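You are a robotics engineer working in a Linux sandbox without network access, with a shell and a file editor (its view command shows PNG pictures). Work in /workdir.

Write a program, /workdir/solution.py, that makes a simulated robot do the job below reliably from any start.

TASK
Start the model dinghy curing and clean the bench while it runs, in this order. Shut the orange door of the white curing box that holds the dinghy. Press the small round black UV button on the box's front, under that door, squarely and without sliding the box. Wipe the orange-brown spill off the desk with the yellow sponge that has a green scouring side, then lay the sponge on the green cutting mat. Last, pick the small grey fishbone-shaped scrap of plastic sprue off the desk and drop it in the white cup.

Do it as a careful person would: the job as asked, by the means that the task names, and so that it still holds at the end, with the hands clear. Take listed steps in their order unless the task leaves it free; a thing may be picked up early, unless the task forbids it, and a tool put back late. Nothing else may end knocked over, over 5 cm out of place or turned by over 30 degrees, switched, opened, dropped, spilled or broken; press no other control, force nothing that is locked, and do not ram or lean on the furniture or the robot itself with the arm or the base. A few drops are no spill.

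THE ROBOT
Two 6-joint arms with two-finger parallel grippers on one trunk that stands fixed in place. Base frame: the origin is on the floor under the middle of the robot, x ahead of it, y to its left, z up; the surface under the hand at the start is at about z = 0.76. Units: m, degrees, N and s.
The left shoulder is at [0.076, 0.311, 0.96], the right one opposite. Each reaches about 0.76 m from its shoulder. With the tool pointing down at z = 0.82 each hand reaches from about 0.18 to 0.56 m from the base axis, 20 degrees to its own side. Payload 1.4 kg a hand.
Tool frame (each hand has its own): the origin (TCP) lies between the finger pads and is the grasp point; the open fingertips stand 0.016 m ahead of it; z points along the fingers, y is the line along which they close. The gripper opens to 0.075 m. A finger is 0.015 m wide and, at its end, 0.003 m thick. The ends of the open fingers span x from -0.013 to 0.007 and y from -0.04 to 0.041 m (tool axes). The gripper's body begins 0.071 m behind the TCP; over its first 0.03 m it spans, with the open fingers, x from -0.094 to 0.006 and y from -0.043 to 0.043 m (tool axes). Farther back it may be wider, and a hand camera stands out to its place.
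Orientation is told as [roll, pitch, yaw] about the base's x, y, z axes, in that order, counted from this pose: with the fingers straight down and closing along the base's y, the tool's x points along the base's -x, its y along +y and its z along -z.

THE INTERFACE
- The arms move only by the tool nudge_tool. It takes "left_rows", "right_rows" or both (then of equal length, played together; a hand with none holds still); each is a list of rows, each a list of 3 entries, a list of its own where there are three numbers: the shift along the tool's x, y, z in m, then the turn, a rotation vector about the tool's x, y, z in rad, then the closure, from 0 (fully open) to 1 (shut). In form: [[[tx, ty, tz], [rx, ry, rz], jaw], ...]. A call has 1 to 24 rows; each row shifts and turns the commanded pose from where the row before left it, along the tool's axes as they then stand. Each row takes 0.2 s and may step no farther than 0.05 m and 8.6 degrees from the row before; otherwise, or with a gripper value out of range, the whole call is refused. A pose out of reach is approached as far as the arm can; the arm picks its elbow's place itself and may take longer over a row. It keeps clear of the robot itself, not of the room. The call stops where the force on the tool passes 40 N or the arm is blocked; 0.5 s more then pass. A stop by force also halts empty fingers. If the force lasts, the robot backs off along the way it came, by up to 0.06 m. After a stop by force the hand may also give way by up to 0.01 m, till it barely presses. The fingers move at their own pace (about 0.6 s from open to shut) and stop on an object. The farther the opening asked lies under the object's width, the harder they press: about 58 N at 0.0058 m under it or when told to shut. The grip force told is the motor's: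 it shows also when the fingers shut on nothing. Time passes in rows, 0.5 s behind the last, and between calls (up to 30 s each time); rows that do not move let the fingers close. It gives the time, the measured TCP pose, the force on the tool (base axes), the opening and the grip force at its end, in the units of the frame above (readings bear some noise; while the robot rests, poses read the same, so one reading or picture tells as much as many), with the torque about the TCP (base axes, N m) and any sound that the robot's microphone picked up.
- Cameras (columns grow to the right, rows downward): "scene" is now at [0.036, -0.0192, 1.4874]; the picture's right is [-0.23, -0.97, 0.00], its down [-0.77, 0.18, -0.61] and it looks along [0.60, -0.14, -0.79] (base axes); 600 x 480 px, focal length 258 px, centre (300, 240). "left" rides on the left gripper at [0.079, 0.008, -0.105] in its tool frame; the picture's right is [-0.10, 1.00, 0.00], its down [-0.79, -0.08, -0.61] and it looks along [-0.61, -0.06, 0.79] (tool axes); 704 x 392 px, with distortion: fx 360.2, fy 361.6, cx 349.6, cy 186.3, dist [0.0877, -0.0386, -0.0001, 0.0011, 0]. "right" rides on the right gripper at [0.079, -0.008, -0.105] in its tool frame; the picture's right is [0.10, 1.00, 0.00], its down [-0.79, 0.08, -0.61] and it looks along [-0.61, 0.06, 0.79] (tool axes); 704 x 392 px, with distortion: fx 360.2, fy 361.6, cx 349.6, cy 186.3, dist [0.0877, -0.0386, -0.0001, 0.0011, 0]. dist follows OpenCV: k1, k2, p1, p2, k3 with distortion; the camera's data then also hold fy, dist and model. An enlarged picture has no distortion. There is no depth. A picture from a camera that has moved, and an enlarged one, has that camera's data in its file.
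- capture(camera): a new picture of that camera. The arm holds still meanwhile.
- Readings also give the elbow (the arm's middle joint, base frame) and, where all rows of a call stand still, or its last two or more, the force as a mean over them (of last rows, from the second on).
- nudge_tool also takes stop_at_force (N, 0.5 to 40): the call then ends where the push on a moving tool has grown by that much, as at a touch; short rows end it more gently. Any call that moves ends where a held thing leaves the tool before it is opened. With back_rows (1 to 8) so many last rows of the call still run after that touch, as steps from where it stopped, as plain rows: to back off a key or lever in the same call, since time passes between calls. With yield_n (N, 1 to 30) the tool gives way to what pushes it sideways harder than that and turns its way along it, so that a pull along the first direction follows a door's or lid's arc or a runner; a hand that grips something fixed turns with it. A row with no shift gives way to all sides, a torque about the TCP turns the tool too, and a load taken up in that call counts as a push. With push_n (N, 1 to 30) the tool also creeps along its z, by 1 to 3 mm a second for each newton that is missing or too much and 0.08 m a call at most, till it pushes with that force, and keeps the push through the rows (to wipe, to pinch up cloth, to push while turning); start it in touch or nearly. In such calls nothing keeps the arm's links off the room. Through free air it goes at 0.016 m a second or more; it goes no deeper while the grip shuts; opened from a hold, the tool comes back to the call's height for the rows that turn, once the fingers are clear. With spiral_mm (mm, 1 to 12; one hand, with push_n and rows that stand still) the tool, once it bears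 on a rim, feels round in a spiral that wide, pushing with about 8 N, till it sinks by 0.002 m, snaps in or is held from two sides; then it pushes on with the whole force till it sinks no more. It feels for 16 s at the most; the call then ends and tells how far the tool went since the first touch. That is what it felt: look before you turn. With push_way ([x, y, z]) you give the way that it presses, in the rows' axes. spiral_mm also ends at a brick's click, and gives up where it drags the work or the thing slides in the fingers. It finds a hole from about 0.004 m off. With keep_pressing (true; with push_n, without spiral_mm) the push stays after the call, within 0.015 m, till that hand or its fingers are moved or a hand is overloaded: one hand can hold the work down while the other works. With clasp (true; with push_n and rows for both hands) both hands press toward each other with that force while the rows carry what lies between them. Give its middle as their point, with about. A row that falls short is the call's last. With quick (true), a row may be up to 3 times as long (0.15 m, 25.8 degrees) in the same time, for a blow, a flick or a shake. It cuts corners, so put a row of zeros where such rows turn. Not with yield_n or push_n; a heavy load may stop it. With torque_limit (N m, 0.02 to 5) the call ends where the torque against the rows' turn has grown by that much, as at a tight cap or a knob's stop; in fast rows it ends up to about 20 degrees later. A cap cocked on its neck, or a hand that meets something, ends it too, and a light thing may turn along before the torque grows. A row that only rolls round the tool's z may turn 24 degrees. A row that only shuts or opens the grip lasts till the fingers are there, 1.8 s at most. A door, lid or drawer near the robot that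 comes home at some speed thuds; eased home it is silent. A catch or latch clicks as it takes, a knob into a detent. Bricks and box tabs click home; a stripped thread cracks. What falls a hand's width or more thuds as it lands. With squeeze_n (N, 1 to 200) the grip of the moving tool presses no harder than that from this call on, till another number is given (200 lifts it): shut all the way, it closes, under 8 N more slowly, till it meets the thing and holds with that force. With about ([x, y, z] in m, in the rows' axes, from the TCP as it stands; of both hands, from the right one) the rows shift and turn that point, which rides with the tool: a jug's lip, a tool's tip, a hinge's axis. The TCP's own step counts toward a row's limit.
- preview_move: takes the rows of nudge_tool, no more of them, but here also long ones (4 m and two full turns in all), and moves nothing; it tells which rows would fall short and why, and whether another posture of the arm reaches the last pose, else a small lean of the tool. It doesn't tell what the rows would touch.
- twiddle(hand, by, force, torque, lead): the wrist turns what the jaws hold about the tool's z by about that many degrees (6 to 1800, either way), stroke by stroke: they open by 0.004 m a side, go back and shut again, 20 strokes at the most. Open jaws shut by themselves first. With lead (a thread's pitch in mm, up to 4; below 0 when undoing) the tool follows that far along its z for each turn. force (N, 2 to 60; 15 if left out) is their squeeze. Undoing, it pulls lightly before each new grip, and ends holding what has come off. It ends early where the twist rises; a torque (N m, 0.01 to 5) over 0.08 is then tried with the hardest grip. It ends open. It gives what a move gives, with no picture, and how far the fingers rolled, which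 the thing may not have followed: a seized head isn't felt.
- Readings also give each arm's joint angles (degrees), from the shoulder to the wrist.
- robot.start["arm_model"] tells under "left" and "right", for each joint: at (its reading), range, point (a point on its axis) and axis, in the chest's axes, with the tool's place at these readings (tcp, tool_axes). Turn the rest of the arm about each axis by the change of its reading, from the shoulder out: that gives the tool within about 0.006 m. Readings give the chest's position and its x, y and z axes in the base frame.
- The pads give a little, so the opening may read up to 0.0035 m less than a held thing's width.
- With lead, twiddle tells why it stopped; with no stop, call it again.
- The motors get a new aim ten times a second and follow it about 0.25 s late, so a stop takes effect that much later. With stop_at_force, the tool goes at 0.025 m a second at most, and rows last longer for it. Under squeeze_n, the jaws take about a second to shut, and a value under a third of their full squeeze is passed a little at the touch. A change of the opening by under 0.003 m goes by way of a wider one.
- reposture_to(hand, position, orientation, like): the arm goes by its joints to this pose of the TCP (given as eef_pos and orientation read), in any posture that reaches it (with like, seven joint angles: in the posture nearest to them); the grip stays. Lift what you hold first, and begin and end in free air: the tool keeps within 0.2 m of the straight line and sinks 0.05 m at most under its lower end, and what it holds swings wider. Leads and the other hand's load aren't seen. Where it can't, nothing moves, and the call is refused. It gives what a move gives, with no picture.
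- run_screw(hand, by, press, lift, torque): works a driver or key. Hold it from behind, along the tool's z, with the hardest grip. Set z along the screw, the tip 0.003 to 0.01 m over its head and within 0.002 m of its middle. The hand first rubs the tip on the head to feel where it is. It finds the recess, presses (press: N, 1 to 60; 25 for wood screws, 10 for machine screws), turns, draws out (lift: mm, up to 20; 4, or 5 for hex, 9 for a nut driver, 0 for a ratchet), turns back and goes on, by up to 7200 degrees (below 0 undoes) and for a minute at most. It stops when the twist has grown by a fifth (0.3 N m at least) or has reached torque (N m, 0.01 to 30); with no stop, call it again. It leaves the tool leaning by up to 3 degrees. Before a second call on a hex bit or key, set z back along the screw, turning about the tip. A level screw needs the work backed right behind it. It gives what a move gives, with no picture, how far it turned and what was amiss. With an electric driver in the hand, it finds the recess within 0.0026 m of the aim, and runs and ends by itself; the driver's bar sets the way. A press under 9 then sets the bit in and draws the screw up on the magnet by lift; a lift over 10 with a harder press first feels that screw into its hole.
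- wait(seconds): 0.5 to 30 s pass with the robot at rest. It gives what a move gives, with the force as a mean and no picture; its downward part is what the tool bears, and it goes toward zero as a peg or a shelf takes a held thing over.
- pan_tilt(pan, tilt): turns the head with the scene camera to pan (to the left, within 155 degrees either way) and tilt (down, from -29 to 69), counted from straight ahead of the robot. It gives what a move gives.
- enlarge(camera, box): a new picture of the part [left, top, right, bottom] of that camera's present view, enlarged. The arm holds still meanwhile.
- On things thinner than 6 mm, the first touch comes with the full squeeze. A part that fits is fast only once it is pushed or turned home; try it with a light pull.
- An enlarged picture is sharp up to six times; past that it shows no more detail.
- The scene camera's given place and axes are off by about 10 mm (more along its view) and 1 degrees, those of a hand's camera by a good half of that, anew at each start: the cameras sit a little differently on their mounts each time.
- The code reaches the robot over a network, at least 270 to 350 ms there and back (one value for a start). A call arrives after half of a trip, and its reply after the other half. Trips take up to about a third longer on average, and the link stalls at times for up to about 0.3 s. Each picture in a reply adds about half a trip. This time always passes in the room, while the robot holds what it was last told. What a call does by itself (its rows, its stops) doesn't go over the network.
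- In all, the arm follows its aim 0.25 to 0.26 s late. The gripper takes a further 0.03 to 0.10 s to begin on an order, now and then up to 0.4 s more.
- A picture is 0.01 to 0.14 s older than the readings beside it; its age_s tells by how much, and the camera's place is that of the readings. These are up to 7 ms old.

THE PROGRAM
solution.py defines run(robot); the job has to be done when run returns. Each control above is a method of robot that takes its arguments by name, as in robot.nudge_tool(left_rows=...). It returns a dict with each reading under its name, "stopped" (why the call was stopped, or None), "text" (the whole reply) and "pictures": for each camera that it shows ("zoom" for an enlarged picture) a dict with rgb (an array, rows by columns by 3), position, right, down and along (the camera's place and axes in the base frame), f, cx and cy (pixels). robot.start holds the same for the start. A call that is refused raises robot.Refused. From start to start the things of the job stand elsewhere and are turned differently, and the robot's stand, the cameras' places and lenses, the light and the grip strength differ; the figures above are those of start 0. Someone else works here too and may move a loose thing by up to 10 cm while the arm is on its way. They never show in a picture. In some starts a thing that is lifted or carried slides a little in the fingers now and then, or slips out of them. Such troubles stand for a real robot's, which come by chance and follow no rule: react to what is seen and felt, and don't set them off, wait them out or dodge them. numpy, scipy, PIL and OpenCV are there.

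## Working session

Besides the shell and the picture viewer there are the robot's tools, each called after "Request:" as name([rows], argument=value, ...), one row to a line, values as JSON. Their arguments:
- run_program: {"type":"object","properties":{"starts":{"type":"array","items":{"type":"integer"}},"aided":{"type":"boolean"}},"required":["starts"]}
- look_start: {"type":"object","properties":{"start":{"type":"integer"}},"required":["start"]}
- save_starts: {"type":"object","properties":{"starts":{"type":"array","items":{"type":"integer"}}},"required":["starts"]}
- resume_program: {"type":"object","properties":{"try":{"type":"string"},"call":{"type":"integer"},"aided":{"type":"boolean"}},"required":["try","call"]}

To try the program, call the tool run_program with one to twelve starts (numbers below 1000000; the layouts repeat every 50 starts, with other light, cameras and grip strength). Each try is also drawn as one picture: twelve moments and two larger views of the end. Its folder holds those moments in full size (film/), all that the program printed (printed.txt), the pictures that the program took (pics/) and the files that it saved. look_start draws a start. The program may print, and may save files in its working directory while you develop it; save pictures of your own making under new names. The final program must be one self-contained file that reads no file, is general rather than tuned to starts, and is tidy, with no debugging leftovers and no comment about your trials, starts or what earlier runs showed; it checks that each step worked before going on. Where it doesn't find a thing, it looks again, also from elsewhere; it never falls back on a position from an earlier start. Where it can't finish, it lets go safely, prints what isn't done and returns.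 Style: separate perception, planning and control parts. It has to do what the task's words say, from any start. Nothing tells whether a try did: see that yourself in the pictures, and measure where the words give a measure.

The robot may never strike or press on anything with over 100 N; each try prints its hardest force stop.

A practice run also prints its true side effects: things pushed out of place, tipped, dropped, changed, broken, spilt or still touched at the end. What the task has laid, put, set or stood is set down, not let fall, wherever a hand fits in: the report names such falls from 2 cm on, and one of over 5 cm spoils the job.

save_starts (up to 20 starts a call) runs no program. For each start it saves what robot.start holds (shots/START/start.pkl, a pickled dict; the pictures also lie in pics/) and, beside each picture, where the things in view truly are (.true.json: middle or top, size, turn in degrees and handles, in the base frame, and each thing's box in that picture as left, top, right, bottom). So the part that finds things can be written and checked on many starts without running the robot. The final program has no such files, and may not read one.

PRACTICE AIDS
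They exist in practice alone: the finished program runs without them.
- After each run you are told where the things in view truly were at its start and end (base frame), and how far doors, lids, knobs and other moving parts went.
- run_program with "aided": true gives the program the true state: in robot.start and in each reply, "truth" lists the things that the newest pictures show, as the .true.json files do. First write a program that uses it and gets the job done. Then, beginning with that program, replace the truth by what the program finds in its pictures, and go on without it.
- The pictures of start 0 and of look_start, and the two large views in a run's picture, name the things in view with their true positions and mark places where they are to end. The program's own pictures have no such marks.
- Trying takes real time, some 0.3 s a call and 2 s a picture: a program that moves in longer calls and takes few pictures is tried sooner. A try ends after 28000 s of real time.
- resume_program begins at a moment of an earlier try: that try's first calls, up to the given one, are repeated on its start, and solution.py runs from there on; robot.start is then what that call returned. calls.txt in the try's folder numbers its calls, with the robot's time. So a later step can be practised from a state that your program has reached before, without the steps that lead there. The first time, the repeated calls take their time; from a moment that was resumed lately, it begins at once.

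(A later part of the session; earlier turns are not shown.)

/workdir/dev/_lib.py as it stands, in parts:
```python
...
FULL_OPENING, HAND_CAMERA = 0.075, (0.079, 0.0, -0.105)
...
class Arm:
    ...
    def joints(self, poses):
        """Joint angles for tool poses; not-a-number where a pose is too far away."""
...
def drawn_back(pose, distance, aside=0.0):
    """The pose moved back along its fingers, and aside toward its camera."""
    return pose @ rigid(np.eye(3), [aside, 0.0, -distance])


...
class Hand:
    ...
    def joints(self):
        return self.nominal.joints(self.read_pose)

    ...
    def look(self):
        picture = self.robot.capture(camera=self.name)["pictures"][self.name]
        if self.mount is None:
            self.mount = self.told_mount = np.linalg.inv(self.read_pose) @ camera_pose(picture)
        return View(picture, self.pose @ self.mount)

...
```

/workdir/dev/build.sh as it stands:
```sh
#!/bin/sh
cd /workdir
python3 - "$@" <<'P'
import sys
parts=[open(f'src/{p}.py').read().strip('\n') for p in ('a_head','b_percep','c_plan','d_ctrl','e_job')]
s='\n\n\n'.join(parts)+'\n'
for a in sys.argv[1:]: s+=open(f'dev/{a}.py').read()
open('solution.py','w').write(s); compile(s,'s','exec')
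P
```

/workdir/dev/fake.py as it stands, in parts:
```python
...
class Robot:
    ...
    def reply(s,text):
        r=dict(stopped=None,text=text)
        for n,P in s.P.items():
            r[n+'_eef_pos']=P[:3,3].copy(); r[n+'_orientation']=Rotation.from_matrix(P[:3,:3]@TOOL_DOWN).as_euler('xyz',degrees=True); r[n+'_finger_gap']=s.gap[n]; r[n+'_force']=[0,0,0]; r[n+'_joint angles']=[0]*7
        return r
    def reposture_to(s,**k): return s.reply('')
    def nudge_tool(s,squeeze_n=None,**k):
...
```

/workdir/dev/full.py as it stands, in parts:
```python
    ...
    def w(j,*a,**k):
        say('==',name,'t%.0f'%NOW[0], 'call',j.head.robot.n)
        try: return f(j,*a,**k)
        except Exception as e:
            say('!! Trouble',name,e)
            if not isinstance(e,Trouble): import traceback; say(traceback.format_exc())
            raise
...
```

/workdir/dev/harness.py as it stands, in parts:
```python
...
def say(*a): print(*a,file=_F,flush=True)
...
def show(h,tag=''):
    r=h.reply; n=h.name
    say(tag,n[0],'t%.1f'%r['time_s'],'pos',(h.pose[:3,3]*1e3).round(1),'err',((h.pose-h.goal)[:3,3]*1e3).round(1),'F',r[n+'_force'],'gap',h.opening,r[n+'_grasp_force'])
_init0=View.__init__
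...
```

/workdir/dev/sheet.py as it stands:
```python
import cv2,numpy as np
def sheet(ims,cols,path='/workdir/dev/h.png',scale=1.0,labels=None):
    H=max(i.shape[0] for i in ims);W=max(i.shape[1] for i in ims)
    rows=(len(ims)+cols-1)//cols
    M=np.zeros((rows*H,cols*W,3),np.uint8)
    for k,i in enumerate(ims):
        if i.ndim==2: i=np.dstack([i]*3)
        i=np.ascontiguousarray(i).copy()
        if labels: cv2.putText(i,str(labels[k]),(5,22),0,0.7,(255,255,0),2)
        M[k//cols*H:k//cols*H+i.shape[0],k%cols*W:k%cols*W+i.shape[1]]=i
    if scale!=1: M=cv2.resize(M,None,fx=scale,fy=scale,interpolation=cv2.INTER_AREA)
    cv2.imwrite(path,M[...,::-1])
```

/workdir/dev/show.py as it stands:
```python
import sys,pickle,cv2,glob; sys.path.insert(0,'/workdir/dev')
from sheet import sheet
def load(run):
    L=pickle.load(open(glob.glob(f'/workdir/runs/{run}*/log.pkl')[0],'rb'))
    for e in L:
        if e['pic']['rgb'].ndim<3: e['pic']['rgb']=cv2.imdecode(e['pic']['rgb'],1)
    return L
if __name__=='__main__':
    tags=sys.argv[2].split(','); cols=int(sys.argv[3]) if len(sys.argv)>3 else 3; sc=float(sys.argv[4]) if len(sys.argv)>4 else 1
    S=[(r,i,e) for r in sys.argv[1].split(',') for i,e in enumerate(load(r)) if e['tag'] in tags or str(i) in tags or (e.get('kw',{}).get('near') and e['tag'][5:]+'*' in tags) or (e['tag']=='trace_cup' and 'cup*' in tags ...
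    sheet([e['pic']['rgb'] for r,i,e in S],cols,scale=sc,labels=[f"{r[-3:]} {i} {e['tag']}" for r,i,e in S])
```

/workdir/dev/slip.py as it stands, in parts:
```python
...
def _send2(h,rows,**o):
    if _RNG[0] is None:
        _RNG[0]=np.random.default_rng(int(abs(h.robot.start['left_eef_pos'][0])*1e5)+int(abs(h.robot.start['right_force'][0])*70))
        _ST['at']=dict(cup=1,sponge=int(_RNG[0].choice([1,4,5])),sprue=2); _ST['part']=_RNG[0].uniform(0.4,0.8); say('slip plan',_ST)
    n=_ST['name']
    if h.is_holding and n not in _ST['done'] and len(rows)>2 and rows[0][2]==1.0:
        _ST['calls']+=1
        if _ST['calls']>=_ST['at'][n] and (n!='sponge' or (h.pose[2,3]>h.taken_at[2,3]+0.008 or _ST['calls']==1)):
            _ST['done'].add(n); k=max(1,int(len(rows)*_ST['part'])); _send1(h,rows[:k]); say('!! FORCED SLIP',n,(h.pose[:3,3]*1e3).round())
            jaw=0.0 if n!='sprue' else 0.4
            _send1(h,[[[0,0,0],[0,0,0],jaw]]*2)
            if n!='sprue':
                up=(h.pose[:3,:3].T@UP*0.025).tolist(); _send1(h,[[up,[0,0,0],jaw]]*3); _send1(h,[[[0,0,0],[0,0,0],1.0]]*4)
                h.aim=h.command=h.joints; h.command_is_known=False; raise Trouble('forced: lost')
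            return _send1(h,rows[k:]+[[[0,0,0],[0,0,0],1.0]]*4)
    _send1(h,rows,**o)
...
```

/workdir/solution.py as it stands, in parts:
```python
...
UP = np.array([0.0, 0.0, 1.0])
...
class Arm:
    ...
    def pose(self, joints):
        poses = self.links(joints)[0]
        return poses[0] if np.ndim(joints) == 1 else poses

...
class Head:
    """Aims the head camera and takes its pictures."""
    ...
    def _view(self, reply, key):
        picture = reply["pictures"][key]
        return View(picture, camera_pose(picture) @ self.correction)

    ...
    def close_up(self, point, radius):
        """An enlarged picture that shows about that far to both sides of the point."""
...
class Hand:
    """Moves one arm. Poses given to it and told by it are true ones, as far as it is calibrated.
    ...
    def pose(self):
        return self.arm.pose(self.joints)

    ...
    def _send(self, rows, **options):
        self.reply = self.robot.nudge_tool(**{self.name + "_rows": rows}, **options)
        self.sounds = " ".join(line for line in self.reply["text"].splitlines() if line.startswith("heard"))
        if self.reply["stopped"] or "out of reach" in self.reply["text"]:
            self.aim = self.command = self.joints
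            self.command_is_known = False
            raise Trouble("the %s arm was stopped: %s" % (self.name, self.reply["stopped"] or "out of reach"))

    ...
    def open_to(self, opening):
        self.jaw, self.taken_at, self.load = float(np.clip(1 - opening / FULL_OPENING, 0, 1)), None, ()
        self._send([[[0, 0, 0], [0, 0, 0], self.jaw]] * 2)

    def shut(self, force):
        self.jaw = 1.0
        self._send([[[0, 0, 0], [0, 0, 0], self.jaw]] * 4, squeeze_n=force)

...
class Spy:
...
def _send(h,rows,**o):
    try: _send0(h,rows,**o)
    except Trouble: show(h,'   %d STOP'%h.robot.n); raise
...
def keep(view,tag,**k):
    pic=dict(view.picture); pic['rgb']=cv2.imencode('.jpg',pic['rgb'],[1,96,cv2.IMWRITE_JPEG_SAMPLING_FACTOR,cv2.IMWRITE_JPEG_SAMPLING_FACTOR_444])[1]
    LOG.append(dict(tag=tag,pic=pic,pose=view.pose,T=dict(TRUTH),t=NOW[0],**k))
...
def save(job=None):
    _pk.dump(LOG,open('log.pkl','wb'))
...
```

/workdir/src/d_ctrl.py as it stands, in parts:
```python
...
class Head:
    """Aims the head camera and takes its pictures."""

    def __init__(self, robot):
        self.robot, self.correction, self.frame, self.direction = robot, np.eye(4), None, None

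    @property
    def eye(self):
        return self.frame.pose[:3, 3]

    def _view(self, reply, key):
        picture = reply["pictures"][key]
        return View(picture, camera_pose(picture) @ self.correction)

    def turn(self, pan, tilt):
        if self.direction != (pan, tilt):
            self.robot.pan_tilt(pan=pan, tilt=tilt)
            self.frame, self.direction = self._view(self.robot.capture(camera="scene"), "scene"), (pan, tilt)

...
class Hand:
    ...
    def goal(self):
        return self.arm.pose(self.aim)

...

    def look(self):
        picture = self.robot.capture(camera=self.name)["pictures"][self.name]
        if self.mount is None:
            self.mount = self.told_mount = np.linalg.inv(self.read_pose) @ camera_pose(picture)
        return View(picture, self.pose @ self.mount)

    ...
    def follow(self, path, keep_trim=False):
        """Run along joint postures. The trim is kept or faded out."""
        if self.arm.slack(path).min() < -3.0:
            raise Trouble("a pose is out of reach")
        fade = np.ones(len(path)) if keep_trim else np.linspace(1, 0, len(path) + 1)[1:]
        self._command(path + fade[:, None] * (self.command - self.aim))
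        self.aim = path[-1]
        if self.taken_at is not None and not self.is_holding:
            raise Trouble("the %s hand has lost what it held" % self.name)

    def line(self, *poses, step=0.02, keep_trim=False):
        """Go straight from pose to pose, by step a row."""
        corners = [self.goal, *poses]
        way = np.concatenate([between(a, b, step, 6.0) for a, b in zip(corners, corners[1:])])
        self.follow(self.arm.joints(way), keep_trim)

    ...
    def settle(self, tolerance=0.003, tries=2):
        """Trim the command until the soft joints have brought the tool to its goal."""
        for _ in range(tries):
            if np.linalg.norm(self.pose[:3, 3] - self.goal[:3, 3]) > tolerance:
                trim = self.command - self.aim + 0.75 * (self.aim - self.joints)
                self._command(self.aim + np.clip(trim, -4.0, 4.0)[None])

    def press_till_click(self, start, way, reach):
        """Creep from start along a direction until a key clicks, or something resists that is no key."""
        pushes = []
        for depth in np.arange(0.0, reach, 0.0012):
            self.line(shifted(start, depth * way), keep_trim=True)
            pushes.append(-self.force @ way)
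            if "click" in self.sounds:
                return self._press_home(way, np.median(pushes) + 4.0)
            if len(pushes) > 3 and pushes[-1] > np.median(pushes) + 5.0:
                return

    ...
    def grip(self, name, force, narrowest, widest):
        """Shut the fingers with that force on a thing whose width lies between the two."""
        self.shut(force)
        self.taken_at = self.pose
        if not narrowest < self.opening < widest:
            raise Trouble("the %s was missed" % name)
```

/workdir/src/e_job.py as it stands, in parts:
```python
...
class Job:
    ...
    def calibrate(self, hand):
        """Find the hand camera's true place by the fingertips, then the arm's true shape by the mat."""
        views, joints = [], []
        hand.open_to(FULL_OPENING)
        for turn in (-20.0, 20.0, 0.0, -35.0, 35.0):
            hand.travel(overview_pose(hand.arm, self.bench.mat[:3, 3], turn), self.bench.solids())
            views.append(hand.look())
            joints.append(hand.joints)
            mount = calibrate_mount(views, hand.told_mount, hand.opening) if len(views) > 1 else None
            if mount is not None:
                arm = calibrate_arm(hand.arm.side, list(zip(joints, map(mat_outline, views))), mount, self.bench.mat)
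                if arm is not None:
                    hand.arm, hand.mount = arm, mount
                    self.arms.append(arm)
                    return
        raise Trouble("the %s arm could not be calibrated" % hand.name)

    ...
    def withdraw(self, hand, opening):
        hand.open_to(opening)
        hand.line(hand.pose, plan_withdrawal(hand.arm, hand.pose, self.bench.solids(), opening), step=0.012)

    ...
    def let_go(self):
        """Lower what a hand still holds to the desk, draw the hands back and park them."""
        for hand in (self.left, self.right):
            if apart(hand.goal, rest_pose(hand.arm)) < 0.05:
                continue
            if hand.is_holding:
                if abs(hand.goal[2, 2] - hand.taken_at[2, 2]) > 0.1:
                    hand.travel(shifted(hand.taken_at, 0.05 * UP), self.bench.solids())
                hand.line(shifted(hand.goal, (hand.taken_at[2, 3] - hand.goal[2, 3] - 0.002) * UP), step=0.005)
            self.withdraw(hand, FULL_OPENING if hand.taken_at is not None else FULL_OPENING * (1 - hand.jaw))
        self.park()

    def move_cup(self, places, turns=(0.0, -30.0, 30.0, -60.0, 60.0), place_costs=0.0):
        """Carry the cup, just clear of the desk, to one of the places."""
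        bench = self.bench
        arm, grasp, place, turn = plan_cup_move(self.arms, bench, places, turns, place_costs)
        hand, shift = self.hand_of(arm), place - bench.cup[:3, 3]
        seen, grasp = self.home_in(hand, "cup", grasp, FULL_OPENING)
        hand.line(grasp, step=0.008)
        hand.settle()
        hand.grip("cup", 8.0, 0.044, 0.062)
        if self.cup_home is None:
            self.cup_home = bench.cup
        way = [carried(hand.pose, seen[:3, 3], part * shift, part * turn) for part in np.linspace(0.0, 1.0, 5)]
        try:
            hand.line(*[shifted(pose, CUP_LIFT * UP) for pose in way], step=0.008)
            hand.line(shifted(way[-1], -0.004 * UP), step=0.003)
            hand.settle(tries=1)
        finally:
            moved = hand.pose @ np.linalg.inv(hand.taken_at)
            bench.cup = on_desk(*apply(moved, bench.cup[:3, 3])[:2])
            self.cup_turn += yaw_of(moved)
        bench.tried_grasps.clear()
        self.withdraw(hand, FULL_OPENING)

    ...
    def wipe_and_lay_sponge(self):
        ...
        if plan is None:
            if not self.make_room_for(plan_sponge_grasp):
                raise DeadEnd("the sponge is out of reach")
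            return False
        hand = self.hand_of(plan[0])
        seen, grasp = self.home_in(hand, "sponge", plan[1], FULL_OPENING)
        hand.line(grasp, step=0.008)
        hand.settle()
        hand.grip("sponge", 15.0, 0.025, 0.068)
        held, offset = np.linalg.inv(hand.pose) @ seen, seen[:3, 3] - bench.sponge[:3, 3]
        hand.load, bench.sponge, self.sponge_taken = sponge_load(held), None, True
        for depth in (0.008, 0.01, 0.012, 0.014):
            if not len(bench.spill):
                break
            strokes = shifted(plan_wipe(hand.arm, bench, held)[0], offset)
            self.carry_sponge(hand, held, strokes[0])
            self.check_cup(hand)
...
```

View /workdir/dev/h.png

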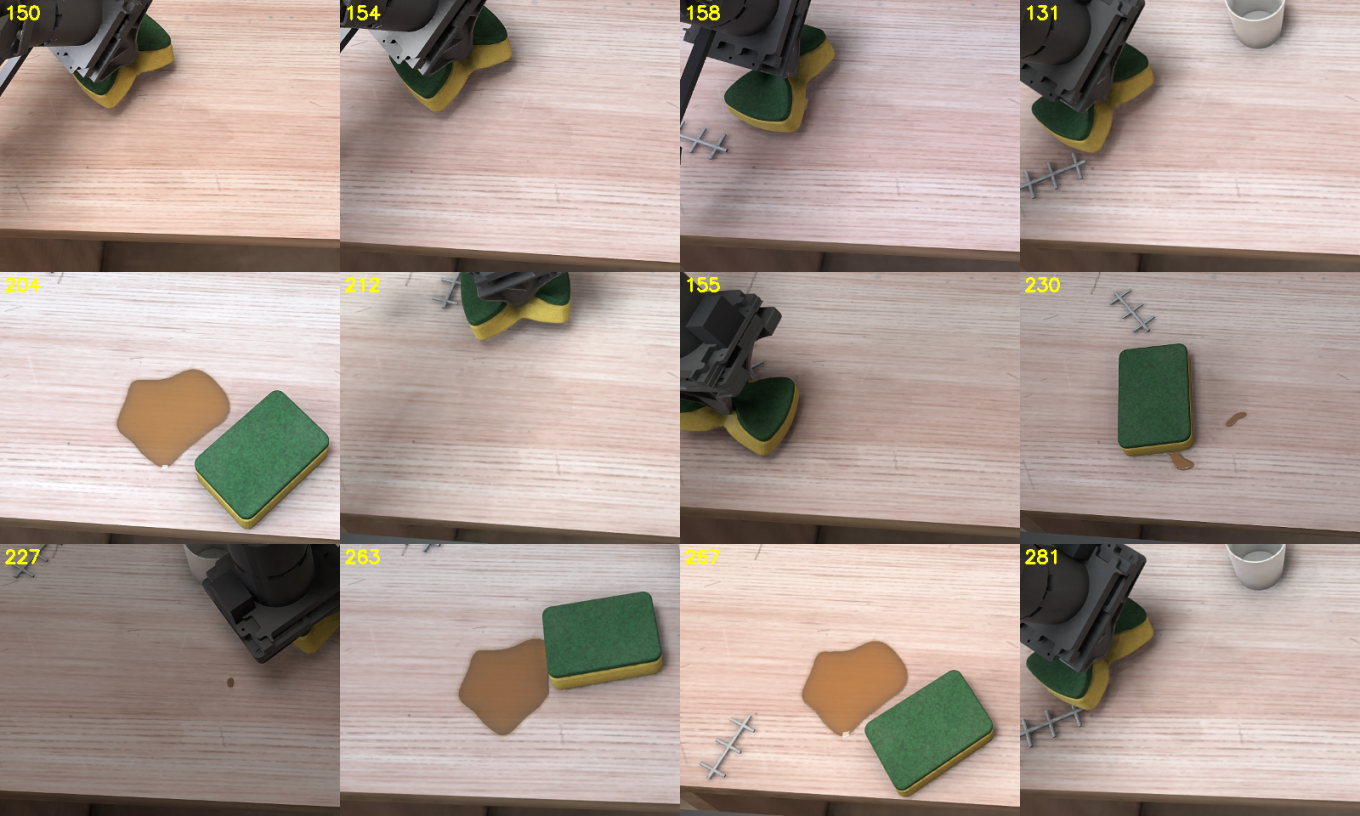

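```bash
cd /workdir; sed -n '100,110p' runs/031_start286/calls.txt | cut -c1-200; cp solution.py /tmp/sol_keep.py; cat > dev/exp_grip.py <<'E'

def run(robot):
    robot=Spy(robot); h=Hand(robot,'left'); hd=Head(robot); hd.frame=hd._view(robot.capture(camera='scene'),'scene'); p=h.pose[:3,3].copy(); h.command=h.aim=h.joints
    for F in FORCES:
        h.shut(F); a=h.opening; f=h.reply['left_grasp_force']; h.reply=robot.wait(seconds=2); b=h.opening
        up=(h.pose[:3,:3].T@UP*0.01).tolist(); dn=[-x for x in up]
        h._send([[up,[0,0,0],1.0]]*2); c=h.opening; keep(hd.close_up(p,0.1),'g')
        h._send([[dn,[0,0,0],1.0]]*2); print(F,'gap',a,b,c,h.opening,'force',f,h.reply['left_grasp_force'])
        h.open_to(0.075); h.open_to(0.075)
    save()
FORCES=[4,6,8,10,12,15]
E
dev/build.sh harness exp_grip
```

```text
100 186.6 s enlarge
101 187.2 s capture
102 189.0 s nudge_tool
103 189.4 s capture
104 191.7 s nudge_tool
105 192.8 s nudge_tool
106 197.7 s nudge_tool
107 202.2 s nudge_tool
108 202.6 s enlarge
109 208.6 s nudge_tool
110 212.4 s nudge_tool
```

Request:
resume_program(try="031_start286", call=105)

```text
start 286: the program ran to its end; ended at 275 s after 43 calls; force stops 0; side effects: none; picture: runs/032_start286/film.png
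truly, at the start (base frame, m): curing box door middle [0.616, 0.204, 0.881], turned to 50.0 degrees (shut 0.0, open 110.0); curing box start button middle [0.698, 0.105, 0.787], slid to -0.0 (shut 0.0, open 0.002); sponge middle [0.377, 0.009, 0.776]; work mat top [0.5, -0.23, 0.763], turned -90.0 degrees; scrap sprue middle [0.505, 0.243, 0.762], turned -117.0 degrees; mixing cup middle [0.475, 0.019, 0.79], turned 91.0 degrees; work mat middle [0.5, -0.23, 0.761], turned -90.0 degrees
truly, at the end (base frame, m): curing box door middle [0.696, 0.166, 0.881], turned to 0.0 degrees (shut 0.0, open 110.0); sponge middle [0.391, 0.013, 0.793]; work mat top [0.5, -0.23, 0.763], turned -90.0 degrees; mixing cup middle [0.478, 0.014, 0.79], turned 90.0 degrees; work mat middle [0.5, -0.23, 0.761], turned -90.0 degrees; curing box middle [0.79, 0.17, 0.855], turned -90.0 degrees
truly, parts that move: curing box door turns from 0 (shut) to 110 (open) degrees: 50 at the start, -0 to 50 on the way, 0 at the end; curing box start button slides from 0 (shut) to 2 (open) mm: -0 at the start, -0 to 1.5 on the way, -0 at the end
4 gap 0.0295 0.0295 0.0295 0.0295 force 2.8 3.3
6 gap 0.0275 0.0275 0.0275 0.0275 force 6.5 5.7
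8 gap 0.0274 0.0274 0.0274 0.0274 force 6.0 6.6
10 gap 0.0264 0.0264 0.0264 0.0264 force 7.6 6.8
12 gap 0.0265 0.0265 0.0265 0.0265 force 7.6 7.3
15 gap 0.0239 0.0239 0.0239 0.0239 force 10.5 10.4
```

```bash
cd /workdir; cat > dev/exp_grip.py <<'E'

def run(robot):
    robot=Spy(robot); h=Hand(robot,'left'); hd=Head(robot); hd.frame=hd._view(robot.capture(camera='scene'),'scene'); p=h.pose[:3,3].copy(); h.command=h.aim=h.joints
    print(h.pose.round(3), h.joints.round(1))
    for o in (0.075,0.066,0.058,0.05,0.04,0.03):
        h.open_to(o); keep(h.look(),'g'); print(o,h.opening,h.reply['left_grasp_force'],h.force)
    save()
E
dev/build.sh harness exp_grip
```

```text
(no output)
```

Request:
resume_program(try="031_start286", call=105)

```text
start 286: the program ran to its end; ended at 208 s after 13 calls; force stops 0; side effects: sponge is still touched; sponge was laid on the spill, not wiped over it; picture: runs/033_start286/film.png
truly, at the start (base frame, m): curing box door middle [0.616, 0.204, 0.881], turned to 50.0 degrees (shut 0.0, open 110.0); curing box start button middle [0.698, 0.105, 0.787], slid to -0.0 (shut 0.0, open 0.002); sponge middle [0.377, 0.009, 0.776]; work mat top [0.5, -0.23, 0.763], turned -90.0 degrees; scrap sprue middle [0.505, 0.243, 0.762], turned -117.0 degrees; mixing cup middle [0.475, 0.019, 0.79], turned 91.0 degrees; work mat middle [0.5, -0.23, 0.761], turned -90.0 degrees
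truly, at the end (base frame, m): curing box door middle [0.696, 0.166, 0.881], turned to 0.0 degrees (shut 0.0, open 110.0); sponge middle [0.386, 0.014, 0.793]; work mat top [0.5, -0.23, 0.763], turned -90.0 degrees; scrap sprue middle [0.505, 0.243, 0.762], turned -117.0 degrees; mixing cup middle [0.478, 0.014, 0.79], turned 90.0 degrees; work mat middle [0.5, -0.23, 0.761], turned -90.0 degrees
truly, parts that move: curing box door turns from 0 (shut) to 110 (open) degrees: 50 at the start, 0 to 50 on the way, 0 at the end; curing box start button slides from 0 (shut) to 2 (open) mm: -0 at the start, -0 to -0 on the way, -0 at the end
[[-0.673 -0.512  0.534  0.371]
 [-0.461  0.855  0.239 -0.005]
 [-0.579 -0.085 -0.811  0.79 ]
 [ 0.     0.     0.     1.   ]] [-52.2  39.7  97.8  32.8  34.7  81.6]
0.075 0.0747 0.0 [-1.   0.9  1.2]
0.066 0.0709 0.1 [-0.3  2.2  3.1]
0.058 0.0593 0.1 [-0.1  0.7  0.3]
0.05 0.0507 0.0 [-1.5  1.3  0. ]
0.04 0.041 0.1 [-2.4  3.2  0.9]
0.03 0.0293 2.0 [ 2.1 -3.1 -0.8]
```

```bash
cd /workdir; python3 dev/show.py 033_start286 g 3 0.7
```

```text
(no output)
```

View /workdir/dev/h.png

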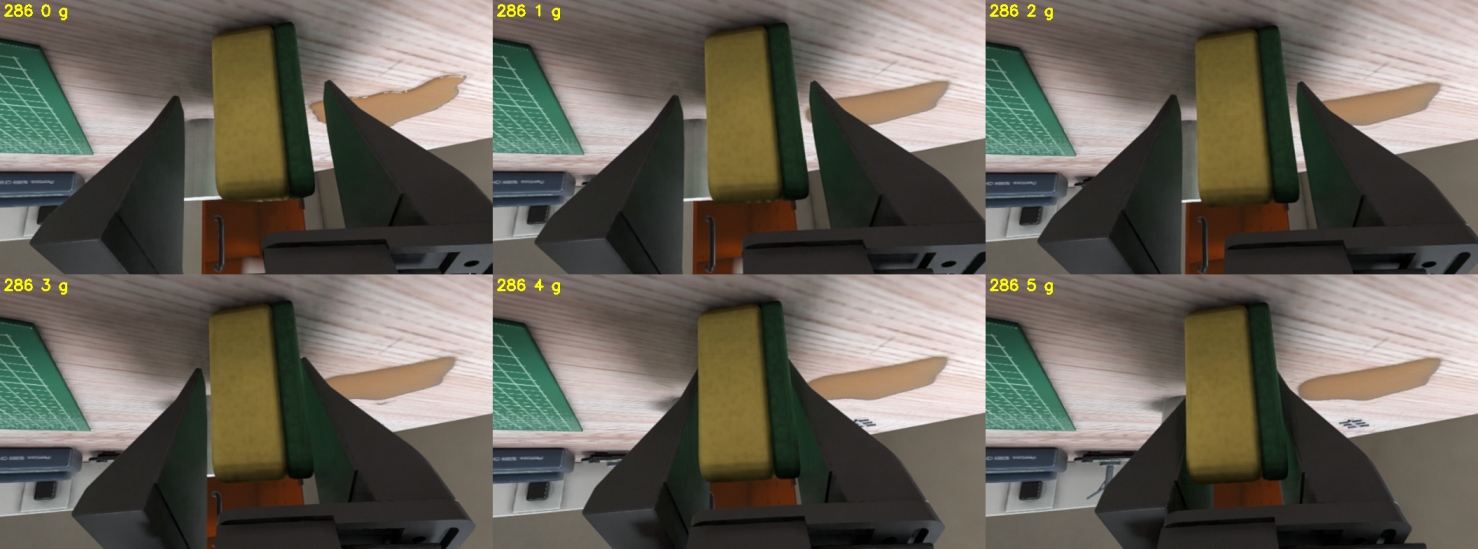

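```bash
cd /workdir; cat > dev/exp_grip.py <<'E'

def run(robot):
    robot=Spy(robot); h=Hand(robot,'left'); hd=Head(robot); hd.frame=hd._view(robot.capture(camera='scene'),'scene'); h.command=h.aim=h.joints
    keep(h.look(),'g'); keep(hd.close_up(h.pose[:3,3],0.1),'g'); print(h.pose.round(4), h.joints.round(1))
    save()
E
dev/build.sh harness exp_grip
```

```text
(no output)
```

Request:
resume_program(try="031_start286", call=104)

```text
start 286: the program ran to its end; ended at 193 s after 3 calls; force stops 0; side effects: sponge is still touched; sponge was laid on the spill, not wiped over it; picture: runs/034_start286/film.png
truly, at the start (base frame, m): curing box door middle [0.616, 0.204, 0.881], turned to 50.0 degrees (shut 0.0, open 110.0); curing box start button middle [0.698, 0.105, 0.787], slid to -0.0 (shut 0.0, open 0.002); sponge middle [0.377, 0.009, 0.776]; work mat top [0.5, -0.23, 0.763], turned -90.0 degrees; scrap sprue middle [0.505, 0.243, 0.762], turned -117.0 degrees; mixing cup middle [0.475, 0.019, 0.79], turned 91.0 degrees; work mat middle [0.5, -0.23, 0.761], turned -90.0 degrees
truly, at the end (base frame, m): curing box door middle [0.696, 0.166, 0.881], turned to 0.0 degrees (shut 0.0, open 110.0); sponge middle [0.379, 0.014, 0.782]; work mat top [0.5, -0.23, 0.763], turned -90.0 degrees; mixing cup middle [0.478, 0.014, 0.79], turned 90.0 degrees; work mat middle [0.5, -0.23, 0.761], turned -90.0 degrees
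truly, parts that move: curing box door turns from 0 (shut) to 110 (open) degrees: 50 at the start, -0 to 50 on the way, 0 at the end; curing box start button slides from 0 (shut) to 2 (open) mm: -0 at the start, -0 to 1.5 on the way, -0 at the end
[[-0.6758 -0.5078  0.5343  0.3677]
 [-0.4558  0.8575  0.2385 -0.007 ]
 [-0.5793 -0.0824 -0.811   0.8   ]
 [ 0.      0.      0.      1.    ]] [-52.7  38.5  97.2  35.   34.7  81.9]
```

Request:
resume_program(try="031_start286", call=103)

```text
start 286: the program ran to its end; ended at 191 s after 3 calls; force stops 0; side effects: sponge was laid on the spill, not wiped over it; picture: runs/035_start286/film.png
truly, at the start (base frame, m): curing box door middle [0.616, 0.204, 0.881], turned to 50.0 degrees (shut 0.0, open 110.0); curing box start button middle [0.698, 0.105, 0.787], slid to -0.0 (shut 0.0, open 0.002); sponge middle [0.377, 0.009, 0.776]; work mat top [0.5, -0.23, 0.763], turned -90.0 degrees; scrap sprue middle [0.505, 0.243, 0.762], turned -117.0 degrees; mixing cup middle [0.475, 0.019, 0.79], turned 91.0 degrees; work mat middle [0.5, -0.23, 0.761], turned -90.0 degrees
truly, at the end (base frame, m): curing box door middle [0.696, 0.166, 0.881], turned to 0.0 degrees (shut 0.0, open 110.0); curing box start button middle [0.698, 0.105, 0.787], slid to -0.0 (shut 0.0, open 0.002); sponge middle [0.377, 0.009, 0.776]; work mat top [0.5, -0.23, 0.763], turned -90.0 degrees; mixing cup middle [0.478, 0.014, 0.79], turned 90.0 degrees; work mat middle [0.5, -0.23, 0.761], turned -90.0 degrees
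truly, parts that move: curing box door turns from 0 (shut) to 110 (open) degrees: 50 at the start, -0 to 50 on the way, 0 at the end; curing box start button slides from 0 (shut) to 2 (open) mm: -0 at the start, -0 to 1.5 on the way, -0 at the end
[[-0.6735 -0.5111  0.5341  0.3448]
 [-0.4681  0.854   0.227  -0.0231]
 [-0.5721 -0.0971 -0.8144  0.8279]
 [ 0.      0.      0.      1.    ]] [-56.5  35.5  94.9  42.2  34.8  86.8]
```

```bash
cd /workdir; python3 dev/show.py 035_start286,034_start286 g 2 0.8
```

```text
(no output)
```

View /workdir/dev/h.png

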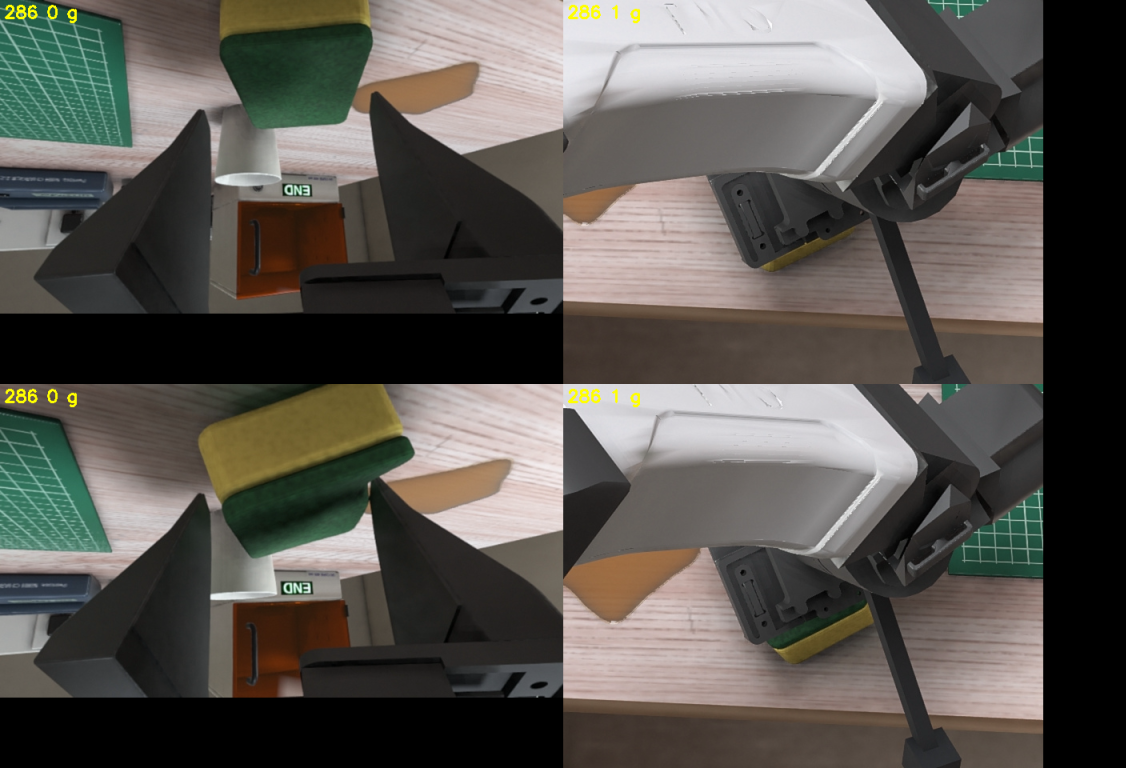

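```bash
cd /workdir; python3 - <<'E'
p='src/e_job.py'; s=open(p).read()
old='''        hand.line(grasp, step=0.008)
        hand.settle()
'''
assert s.count(old)==2
s=s.replace(old,'''        hand.straddle(grasp)
''')
s=s.replace('hand.grip("sponge", 15.0, 0.025, 0.068)','hand.grip("sponge", 15.0, 0.02, 0.068)')
s=s.replace('''            if hand.is_holding:
                if abs(''','''            if hand.feels_load():
                if abs(''')
s=s.replace('''            self.withdraw(hand, FULL_OPENING if hand.taken_at is not None else FULL_OPENING * (1 - hand.jaw))
''','''                hand.open_to(FULL_OPENING)
            self.withdraw(hand, FULL_OPENING * (1 - hand.jaw))
''')
open(p,'w').write(s)
p='src/d_ctrl.py'; s=open(p).read()
s=s.replace('''    @property
    def is_holding(self):
        return self.taken_at is not None and not self.is_shut

''','''    def feels_load(self):
        """Whether the fingers, once at rest, still press on something of what they took."""
        if self.taken_at is None:
            return False
        self.reply = self.robot.wait(seconds=2.0)
        return self.opening > 0.001 and self.reply[self.name + "_grasp_force"] > 2.0

''')
s=s.replace("if self.taken_at is not None and not self.is_holding:","if self.taken_at is not None and self.is_shut:")
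s=s.replace('''    def press_till_click(''','''    def straddle(self, grasp):
        """Lower the open fingers to a grasp. They are centred above it first, lest one catch on the thing's edge."""
        self.line(drawn_back(grasp, 0.035), step=0.008)
        self.settle(0.0015, tries=3)
        self.line(grasp, step=0.006, keep_trim=True)
        self.settle()

    def press_till_click(''')
open(p,'w').write(s)
p='dev/harness.py'; s=open(p).read()
s=s.replace("'F',r[n+'_force']","'lat %.1f'%((h.pose-h.goal)[:3,3]@h.goal[:3,1]*1e3),'F',r[n+'_force']")
open(p,'w').write(s)
p='dev/fake.py'; s=open(p).read()
s=s.replace("r[n+'_force']=[0,0,0];","r[n+'_force']=[0,0,0]; r[n+'_grasp_force']=9.0*(n in s.w.held);").replace("    def reposture_to(","    def wait(s,**k): return s.reply('')\n    def reposture_to(")
open(p,'w').write(s)
p='dev/slip.py'; s=open(p).read()
s=s.replace("h.is_holding","(h.taken_at is not None and not h.is_shut)")
open(p,'w').write(s)
p='dev/full.py'; s=open(p).read()
s=s.replace("JOB=[];",'''_str0=Hand.straddle
def _str(h,g):
    say('>> straddle'); _str0(h,g); say('<< straddle'); keep(h.look(),'astride')
Hand.straddle=_str
JOB=[];''')
open(p,'w').write(s)
E
grep -n "is_holding" src/* dev/*.py; sed -n '/def let_go/,/self.park()/p' src/e_job.py; export OMP_NUM_THREADS=1 OPENBLAS_NUM_THREADS=1; python3 dev/fake.py 'range(40)' 1 0.002; dev/build.sh harness full
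```

```text
dev/_lib.py:1243:    def is_holding(self):
dev/_lib.py:1279:        if self.taken_at is not None and not self.is_holding:
dev/_lib.py:1548:            if hand.is_holding:
    def let_go(self):
        """Lower what a hand still holds to the desk, draw the hands back and park them."""
        for hand in (self.left, self.right):
            if apart(hand.goal, rest_pose(hand.arm)) < 0.05:
                continue
            if hand.feels_load():
                if abs(hand.goal[2, 2] - hand.taken_at[2, 2]) > 0.1:
                    hand.travel(shifted(hand.taken_at, 0.05 * UP), self.bench.solids())
                hand.line(shifted(hand.goal, (hand.taken_at[2, 3] - hand.goal[2, 3] - 0.002) * UP), step=0.005)
                hand.open_to(FULL_OPENING)
            self.withdraw(hand, FULL_OPENING * (1 - hand.jaw))
        self.park()
3 ok box [0.65 0.17] cup [-139. -169.] ['slip:cup'] {'cup': -21} {'the left hand has lost what it held': 1}
26 ok box [0.6  0.12] cup [-111.  -78.] ['slip:cup'] {'cup': -19} {'the left hand has lost what it held': 1}
40 of 40 time [236. 314.] cpu [2. 6.]
```

```bash
cd /workdir; python3 - <<'E'
p='src/d_ctrl.py'; s=open(p).read()
old=s[s.index('    def feels_load(self):'):s.index('    def look(self):')]
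s=s.replace(old,'''    def still_holds(self):
        """Whether some of what the fingers took is between them, once they have come to rest."""
        before = np.inf
        while self.taken_at is not None and before - self.opening > 0.002:
            before, self.reply = self.opening, self.robot.wait(seconds=1.5)
        return self.taken_at is not None and self.opening > 0.003

''')
open(p,'w').write(s)
p='src/e_job.py'; s=open(p).read()
s=s.replace("feels_load","still_holds")
open(p,'w').write(s)
E
export OMP_NUM_THREADS=1 OPENBLAS_NUM_THREADS=1; python3 dev/fake.py 'range(20)' 1 0.002; dev/build.sh harness full
```

```text
3 ok box [0.65 0.17] cup [-139. -169.] ['slip:cup'] {'cup': -21} {'the left hand has lost what it held': 1}
20 of 20 time [228. 284.] cpu [2. 6.]
```

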